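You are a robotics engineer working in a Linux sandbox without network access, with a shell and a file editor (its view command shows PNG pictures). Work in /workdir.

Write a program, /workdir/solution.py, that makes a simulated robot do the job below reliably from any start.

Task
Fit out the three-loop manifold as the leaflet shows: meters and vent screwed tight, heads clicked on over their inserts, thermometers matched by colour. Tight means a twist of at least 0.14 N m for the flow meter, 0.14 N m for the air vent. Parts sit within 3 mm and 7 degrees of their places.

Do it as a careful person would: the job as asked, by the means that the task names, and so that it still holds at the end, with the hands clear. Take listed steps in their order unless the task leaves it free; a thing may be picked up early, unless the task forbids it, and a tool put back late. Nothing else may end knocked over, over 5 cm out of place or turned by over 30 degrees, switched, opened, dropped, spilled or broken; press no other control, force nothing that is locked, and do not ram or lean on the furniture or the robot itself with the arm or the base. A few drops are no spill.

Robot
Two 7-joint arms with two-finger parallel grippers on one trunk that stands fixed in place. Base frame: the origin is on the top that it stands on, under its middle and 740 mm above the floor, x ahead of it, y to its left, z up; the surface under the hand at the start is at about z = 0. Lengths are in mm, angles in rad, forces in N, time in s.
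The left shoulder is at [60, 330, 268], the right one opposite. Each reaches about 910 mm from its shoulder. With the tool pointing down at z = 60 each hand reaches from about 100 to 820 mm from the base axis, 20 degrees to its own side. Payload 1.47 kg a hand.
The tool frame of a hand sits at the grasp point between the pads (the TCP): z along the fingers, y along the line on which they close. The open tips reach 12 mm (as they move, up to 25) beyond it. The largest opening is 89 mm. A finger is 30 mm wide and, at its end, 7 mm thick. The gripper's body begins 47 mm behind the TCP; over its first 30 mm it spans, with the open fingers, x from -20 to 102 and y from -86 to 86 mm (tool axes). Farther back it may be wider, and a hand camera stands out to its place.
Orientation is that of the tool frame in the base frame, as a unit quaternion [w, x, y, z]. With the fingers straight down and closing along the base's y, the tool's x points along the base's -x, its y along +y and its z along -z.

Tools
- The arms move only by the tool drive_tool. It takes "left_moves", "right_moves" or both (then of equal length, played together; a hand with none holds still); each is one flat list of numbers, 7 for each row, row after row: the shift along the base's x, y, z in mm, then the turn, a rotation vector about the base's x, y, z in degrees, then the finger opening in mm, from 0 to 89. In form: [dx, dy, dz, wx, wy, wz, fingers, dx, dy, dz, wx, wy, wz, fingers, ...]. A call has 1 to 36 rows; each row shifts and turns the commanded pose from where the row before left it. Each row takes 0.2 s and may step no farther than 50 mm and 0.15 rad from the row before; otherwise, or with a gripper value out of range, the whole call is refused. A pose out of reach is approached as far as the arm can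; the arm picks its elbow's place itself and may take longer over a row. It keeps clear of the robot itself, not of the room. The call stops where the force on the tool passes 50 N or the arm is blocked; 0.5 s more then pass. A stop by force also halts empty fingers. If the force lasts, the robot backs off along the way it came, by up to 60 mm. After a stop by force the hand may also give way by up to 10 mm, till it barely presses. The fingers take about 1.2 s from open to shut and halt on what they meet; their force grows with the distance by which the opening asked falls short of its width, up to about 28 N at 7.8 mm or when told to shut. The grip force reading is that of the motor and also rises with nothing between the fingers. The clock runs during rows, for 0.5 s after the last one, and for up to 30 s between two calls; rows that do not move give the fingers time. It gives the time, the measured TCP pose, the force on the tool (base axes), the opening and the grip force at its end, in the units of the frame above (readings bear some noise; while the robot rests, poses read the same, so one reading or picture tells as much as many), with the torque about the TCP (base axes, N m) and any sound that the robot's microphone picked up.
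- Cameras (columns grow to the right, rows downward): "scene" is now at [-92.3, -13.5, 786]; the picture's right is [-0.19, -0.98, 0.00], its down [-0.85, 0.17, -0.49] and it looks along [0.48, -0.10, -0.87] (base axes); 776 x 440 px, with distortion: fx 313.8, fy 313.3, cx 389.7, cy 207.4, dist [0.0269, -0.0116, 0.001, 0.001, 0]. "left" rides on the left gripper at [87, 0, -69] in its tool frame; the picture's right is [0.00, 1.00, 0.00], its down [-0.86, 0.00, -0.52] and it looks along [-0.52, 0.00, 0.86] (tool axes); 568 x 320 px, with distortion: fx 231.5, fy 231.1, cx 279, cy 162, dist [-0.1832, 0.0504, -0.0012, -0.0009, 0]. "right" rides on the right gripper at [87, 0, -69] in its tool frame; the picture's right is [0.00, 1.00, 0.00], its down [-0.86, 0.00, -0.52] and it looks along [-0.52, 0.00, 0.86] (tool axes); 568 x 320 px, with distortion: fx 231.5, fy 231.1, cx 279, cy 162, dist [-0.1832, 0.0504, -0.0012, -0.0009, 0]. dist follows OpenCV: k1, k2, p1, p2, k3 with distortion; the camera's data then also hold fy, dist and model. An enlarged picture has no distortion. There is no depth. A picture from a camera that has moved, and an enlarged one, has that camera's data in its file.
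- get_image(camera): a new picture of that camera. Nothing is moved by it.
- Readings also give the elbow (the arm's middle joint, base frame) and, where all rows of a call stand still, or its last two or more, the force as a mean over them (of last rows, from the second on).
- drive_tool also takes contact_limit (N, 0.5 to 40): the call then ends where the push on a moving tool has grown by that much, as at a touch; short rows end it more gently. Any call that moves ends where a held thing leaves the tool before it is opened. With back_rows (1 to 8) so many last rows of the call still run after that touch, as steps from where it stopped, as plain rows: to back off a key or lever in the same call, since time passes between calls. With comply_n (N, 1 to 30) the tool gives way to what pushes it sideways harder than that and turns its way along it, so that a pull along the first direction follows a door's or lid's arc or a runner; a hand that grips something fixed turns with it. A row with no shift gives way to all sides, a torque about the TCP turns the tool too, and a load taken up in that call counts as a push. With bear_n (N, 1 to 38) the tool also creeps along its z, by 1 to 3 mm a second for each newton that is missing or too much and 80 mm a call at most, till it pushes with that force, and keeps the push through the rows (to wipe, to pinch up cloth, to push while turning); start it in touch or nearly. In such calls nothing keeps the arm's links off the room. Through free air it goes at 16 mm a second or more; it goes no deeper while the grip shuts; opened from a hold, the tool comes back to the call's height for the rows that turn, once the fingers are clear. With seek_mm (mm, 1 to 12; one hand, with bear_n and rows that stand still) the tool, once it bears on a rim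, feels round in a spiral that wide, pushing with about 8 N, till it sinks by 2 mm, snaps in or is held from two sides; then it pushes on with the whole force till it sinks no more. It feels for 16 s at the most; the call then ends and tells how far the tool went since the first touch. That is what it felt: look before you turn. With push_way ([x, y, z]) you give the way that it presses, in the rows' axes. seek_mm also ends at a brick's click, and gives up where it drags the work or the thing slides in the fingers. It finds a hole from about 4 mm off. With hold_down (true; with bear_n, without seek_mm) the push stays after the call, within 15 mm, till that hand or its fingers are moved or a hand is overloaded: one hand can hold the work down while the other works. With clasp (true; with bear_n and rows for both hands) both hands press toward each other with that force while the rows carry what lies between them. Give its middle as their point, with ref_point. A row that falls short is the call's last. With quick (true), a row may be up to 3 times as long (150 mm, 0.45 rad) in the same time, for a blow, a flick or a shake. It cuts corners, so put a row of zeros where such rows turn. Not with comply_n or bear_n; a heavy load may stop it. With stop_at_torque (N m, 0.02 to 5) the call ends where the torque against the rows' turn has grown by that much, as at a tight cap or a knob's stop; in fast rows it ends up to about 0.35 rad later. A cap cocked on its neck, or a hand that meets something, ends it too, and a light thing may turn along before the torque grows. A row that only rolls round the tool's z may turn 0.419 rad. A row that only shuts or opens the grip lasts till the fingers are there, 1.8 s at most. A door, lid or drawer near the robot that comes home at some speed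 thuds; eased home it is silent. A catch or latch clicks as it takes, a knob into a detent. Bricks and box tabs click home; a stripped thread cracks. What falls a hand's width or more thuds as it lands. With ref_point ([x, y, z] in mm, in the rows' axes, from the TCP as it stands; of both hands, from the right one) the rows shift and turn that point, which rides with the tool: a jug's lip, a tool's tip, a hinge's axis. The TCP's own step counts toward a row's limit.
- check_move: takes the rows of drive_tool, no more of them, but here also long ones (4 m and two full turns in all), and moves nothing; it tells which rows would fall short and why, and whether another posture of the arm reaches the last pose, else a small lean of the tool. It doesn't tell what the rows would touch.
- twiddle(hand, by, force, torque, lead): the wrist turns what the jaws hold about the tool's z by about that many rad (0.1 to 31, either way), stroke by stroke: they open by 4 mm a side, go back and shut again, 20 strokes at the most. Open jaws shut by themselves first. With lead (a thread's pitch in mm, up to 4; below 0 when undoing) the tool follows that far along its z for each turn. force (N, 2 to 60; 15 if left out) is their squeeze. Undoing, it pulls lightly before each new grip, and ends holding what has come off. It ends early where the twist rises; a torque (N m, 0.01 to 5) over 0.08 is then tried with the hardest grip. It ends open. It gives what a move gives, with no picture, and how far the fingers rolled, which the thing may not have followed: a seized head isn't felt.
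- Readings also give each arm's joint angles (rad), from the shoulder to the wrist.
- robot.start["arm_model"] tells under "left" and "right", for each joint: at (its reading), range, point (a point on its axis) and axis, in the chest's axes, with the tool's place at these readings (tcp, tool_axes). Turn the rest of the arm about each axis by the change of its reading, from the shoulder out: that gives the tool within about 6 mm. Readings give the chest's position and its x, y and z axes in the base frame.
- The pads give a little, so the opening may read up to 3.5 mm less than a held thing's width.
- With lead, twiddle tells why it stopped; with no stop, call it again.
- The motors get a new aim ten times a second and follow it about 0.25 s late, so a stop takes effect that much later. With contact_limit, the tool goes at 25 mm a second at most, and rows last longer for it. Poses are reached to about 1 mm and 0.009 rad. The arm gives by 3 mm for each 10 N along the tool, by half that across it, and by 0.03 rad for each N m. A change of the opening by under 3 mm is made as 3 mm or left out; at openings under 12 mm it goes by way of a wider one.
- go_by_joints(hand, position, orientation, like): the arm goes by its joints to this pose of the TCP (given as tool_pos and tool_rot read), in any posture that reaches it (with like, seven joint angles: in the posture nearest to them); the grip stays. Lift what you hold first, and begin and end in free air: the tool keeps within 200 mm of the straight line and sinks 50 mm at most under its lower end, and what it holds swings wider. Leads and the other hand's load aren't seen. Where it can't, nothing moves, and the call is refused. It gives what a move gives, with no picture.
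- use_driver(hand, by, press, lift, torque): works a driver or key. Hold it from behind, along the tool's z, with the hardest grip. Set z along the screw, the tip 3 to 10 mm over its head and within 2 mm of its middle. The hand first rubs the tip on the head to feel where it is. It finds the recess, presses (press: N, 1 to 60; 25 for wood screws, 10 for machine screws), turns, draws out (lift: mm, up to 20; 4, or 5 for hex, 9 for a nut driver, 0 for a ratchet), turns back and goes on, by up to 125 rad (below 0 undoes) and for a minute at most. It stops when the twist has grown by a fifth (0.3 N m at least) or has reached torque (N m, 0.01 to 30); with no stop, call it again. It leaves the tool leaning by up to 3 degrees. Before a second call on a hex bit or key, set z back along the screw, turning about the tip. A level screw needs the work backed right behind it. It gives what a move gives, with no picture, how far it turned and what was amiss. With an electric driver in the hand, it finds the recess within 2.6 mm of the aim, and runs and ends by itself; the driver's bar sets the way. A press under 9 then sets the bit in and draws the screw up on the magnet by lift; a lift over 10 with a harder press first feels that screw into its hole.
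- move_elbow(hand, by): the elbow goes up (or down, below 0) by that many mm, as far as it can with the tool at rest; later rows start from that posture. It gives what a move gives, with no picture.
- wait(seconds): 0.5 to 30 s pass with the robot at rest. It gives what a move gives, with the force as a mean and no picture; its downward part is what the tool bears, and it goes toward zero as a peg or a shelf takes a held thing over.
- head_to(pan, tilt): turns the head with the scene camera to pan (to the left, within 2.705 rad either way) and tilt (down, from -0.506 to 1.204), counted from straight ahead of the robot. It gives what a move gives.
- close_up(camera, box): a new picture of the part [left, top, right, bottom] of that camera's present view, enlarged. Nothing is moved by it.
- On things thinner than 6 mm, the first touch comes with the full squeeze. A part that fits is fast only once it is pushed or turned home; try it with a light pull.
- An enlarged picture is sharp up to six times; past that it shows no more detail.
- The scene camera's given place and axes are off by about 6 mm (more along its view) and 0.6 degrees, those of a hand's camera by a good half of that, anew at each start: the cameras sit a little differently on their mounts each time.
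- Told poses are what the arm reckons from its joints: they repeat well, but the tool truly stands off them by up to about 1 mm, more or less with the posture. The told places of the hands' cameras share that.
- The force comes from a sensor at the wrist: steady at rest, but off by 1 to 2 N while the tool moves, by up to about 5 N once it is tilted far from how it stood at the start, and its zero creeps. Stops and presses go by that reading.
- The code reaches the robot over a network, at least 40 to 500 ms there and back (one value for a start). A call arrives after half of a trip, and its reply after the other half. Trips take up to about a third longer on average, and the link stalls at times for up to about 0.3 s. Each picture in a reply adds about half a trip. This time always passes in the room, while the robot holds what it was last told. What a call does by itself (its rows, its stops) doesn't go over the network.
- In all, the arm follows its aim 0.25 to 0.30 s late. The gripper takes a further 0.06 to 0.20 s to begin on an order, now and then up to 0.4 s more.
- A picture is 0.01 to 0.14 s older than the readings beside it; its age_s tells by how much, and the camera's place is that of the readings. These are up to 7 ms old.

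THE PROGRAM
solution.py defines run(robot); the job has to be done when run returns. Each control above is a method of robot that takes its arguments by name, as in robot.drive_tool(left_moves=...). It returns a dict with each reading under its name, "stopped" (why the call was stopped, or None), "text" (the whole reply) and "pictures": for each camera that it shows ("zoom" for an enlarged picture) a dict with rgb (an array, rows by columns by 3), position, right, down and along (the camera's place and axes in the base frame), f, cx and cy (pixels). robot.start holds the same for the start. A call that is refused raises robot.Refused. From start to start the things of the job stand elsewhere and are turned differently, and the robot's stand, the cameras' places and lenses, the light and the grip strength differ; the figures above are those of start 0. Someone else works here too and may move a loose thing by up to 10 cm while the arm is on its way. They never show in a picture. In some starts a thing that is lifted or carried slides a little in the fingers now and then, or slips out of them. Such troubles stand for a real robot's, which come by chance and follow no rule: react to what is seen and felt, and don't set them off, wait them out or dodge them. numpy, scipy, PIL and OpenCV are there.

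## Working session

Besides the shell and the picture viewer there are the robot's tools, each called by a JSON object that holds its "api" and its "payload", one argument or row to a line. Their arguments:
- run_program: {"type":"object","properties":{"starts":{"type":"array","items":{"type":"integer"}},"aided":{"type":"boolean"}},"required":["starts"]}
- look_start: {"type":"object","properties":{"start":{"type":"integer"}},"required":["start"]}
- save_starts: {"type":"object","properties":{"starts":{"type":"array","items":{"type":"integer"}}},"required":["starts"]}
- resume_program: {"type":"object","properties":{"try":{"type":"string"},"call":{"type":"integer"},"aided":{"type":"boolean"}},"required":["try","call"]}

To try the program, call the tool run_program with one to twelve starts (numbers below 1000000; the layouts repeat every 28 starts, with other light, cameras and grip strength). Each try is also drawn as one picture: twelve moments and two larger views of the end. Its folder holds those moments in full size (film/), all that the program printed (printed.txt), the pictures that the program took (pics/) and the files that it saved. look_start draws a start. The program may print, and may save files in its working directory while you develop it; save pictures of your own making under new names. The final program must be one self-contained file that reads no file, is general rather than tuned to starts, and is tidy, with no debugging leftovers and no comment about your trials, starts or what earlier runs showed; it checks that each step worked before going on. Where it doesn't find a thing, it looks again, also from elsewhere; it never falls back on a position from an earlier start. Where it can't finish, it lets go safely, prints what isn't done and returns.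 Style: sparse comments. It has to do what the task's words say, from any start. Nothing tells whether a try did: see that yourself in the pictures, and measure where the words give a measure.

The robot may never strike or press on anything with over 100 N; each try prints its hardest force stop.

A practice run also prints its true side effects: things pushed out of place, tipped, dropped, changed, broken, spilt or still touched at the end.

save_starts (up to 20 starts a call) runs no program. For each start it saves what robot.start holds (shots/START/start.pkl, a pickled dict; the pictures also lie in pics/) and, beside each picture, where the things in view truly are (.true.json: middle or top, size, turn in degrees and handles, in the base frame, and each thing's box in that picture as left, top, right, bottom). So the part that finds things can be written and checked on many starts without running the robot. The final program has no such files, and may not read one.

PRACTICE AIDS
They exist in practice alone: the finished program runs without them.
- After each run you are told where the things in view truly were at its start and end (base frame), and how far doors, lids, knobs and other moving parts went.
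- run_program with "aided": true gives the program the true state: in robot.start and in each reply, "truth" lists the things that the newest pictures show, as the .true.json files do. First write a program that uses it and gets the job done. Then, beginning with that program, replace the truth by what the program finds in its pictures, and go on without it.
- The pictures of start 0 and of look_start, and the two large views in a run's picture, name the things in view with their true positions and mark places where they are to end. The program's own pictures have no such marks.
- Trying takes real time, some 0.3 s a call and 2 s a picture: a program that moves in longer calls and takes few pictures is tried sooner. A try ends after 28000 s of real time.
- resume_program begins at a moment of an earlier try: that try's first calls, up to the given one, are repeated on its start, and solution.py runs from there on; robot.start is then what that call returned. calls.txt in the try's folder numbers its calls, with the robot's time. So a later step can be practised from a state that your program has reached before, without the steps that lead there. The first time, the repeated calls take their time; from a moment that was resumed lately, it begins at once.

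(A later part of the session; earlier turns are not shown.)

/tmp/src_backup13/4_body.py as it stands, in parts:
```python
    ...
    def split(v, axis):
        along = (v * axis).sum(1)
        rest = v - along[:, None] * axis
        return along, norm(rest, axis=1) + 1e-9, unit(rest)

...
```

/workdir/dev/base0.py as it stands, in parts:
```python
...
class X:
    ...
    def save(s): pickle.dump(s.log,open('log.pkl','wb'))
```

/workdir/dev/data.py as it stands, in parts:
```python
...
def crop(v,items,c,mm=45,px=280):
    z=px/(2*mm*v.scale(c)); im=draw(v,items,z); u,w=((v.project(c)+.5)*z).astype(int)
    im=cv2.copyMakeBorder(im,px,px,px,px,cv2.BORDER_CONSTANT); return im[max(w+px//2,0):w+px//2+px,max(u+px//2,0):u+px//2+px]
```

View /tmp/ins_sheet.png

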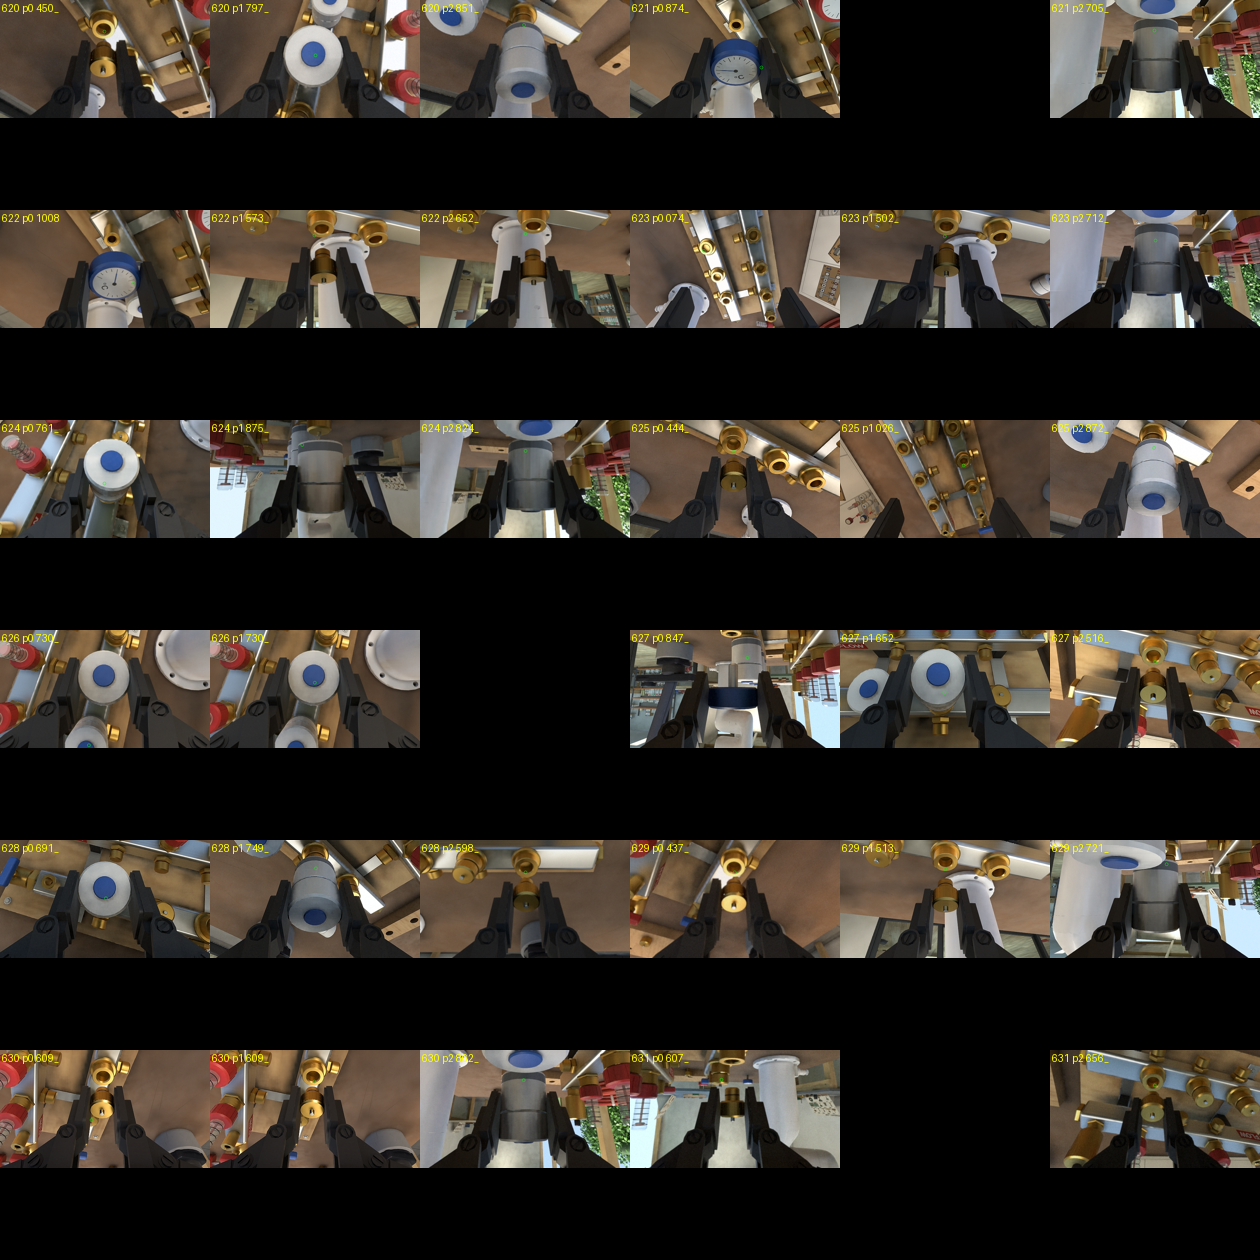

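```bash
cd /workdir && cat > /tmp/ins_sheet2.py <<'E'
import glob, numpy as np
from PIL import Image, ImageDraw
W,H=320,160
for part,starts in enumerate((range(620,626),range(626,632))):
    sheet=Image.new('RGB',(4*W,6*H))
    for i,s in enumerate(starts):
        fs=sorted(glob.glob(f'runs/060_start{s}/film/*.png'))
        last=np.asarray(Image.open(fs[-1]).convert('RGB')).astype(int)
        h,w,_=last.shape
        cx={620:.59,624:.59,625:.59,630:.59,627:.44,628:.44,631:.44}.get(s,.62)
        cy=.57 if s in (620,624,625,630,627,628,631) else .62
        for k,f in enumerate(fs[8:12]):
            im=Image.open(f).convert('RGB').crop((int(cx*w-.15*w),int(cy*h-.075*w),int(cx*w+.15*w),int(cy*h+.075*w))).resize((W,H),Image.LANCZOS)
            ImageDraw.Draw(im).text((2,2),f"{s} {f.split('/')[-1]}",fill=(255,255,0))
            sheet.paste(im,(k*W,i*H))
    sheet.save(f'/tmp/ins_film{part}.png')
print(w,h)
E
python3 /tmp/ins_sheet2.py
```

```text
640 400
```

View /tmp/ins_film0.png

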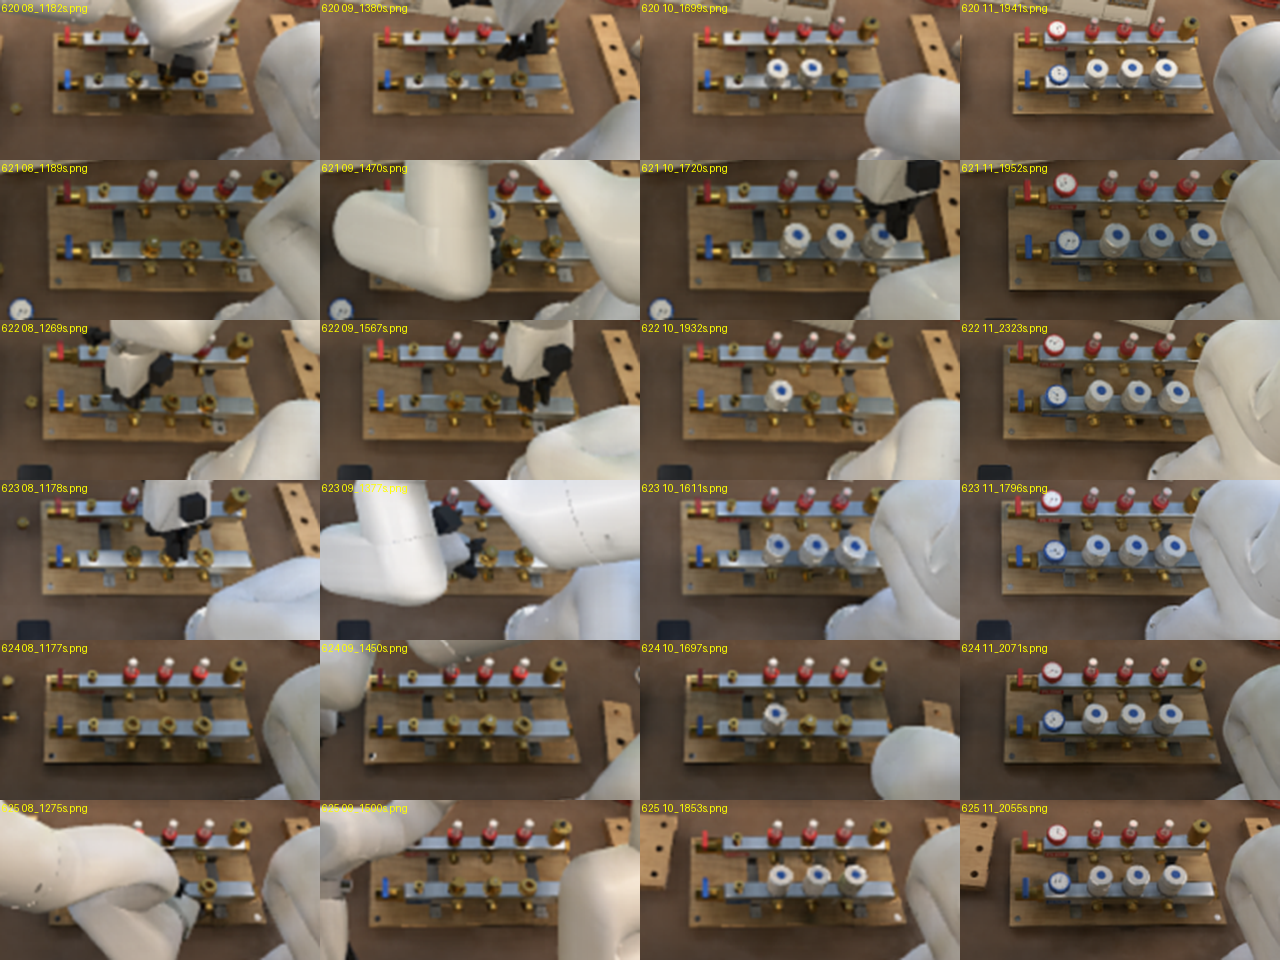

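View /tmp/ins_film1.png

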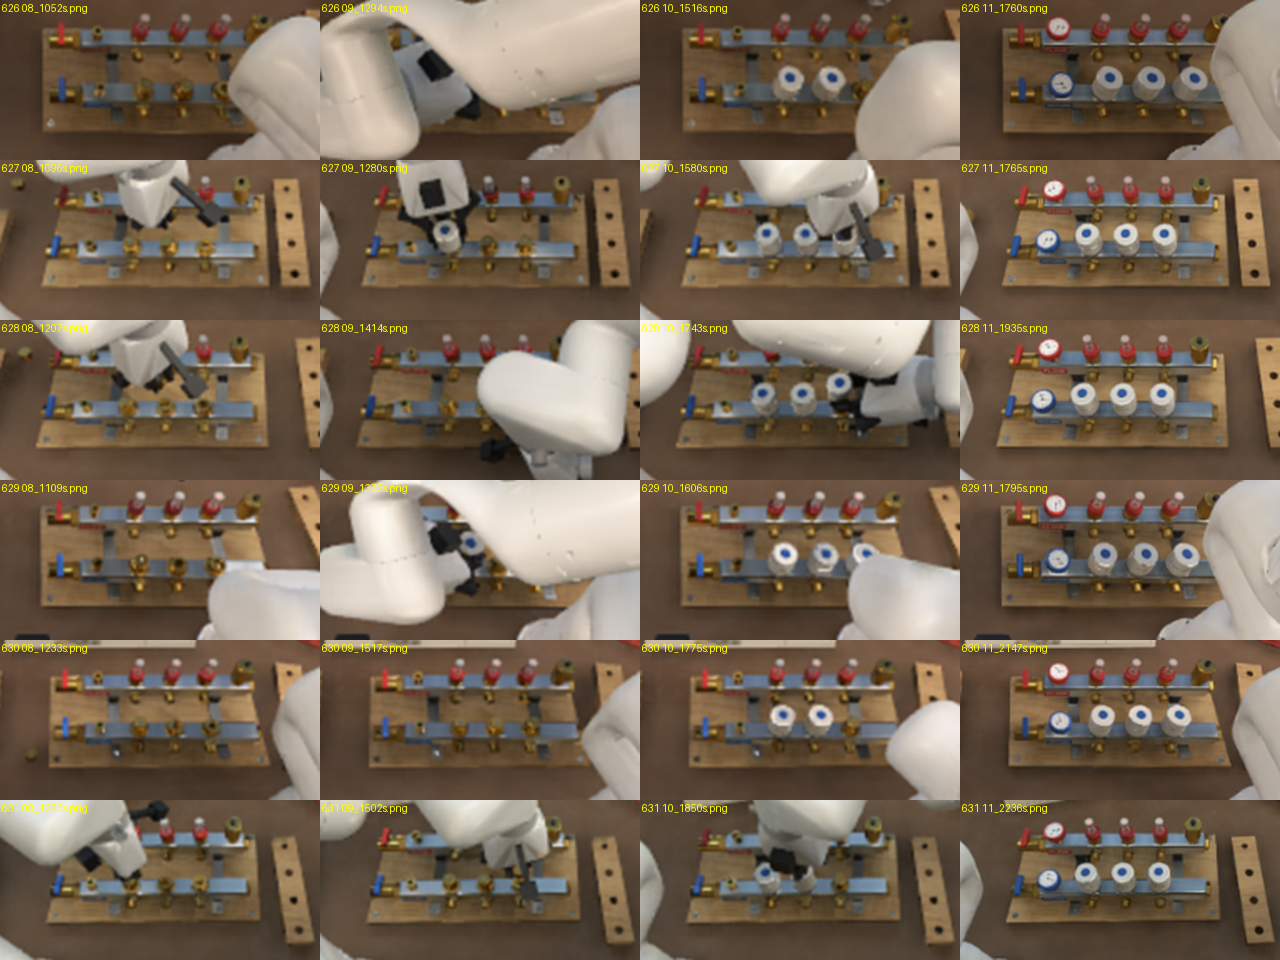

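```bash
cd /workdir && cmp solution.py runs/060_start631/solution.py && echo "same as the tried file"; grep -n "^import\|^from" solution.py; echo ---; grep -n -i -E "open\(|\.load|imread|imwrite|\.save|pickle|truth|debug|todo|trial|start [0-9]" solution.py; echo ---; grep -n "print(" solution.py; awk 'length>120' solution.py | wc -l
```

```text
same as the tried file
8:from contextlib import suppress
9:from dataclasses import dataclass, replace
10:from functools import cache, cached_property
11:from itertools import islice
12:from typing import Callable
14:import cv2
15:import numpy as np
16:from scipy.optimize import least_squares
17:from scipy.sparse.csgraph import dijkstra
18:from scipy.spatial.transform import Rotation
---
819:            blocked = [leg for leg in legs if not is_open(*leg)]
---
2035:                print(f"{port.kind.name}: {trouble}")
2343:        print(f"Stopped: {trouble}")
2350:    print("Not done: " + ", ".join(missing) if missing else "The manifold is fitted out.")
0
```

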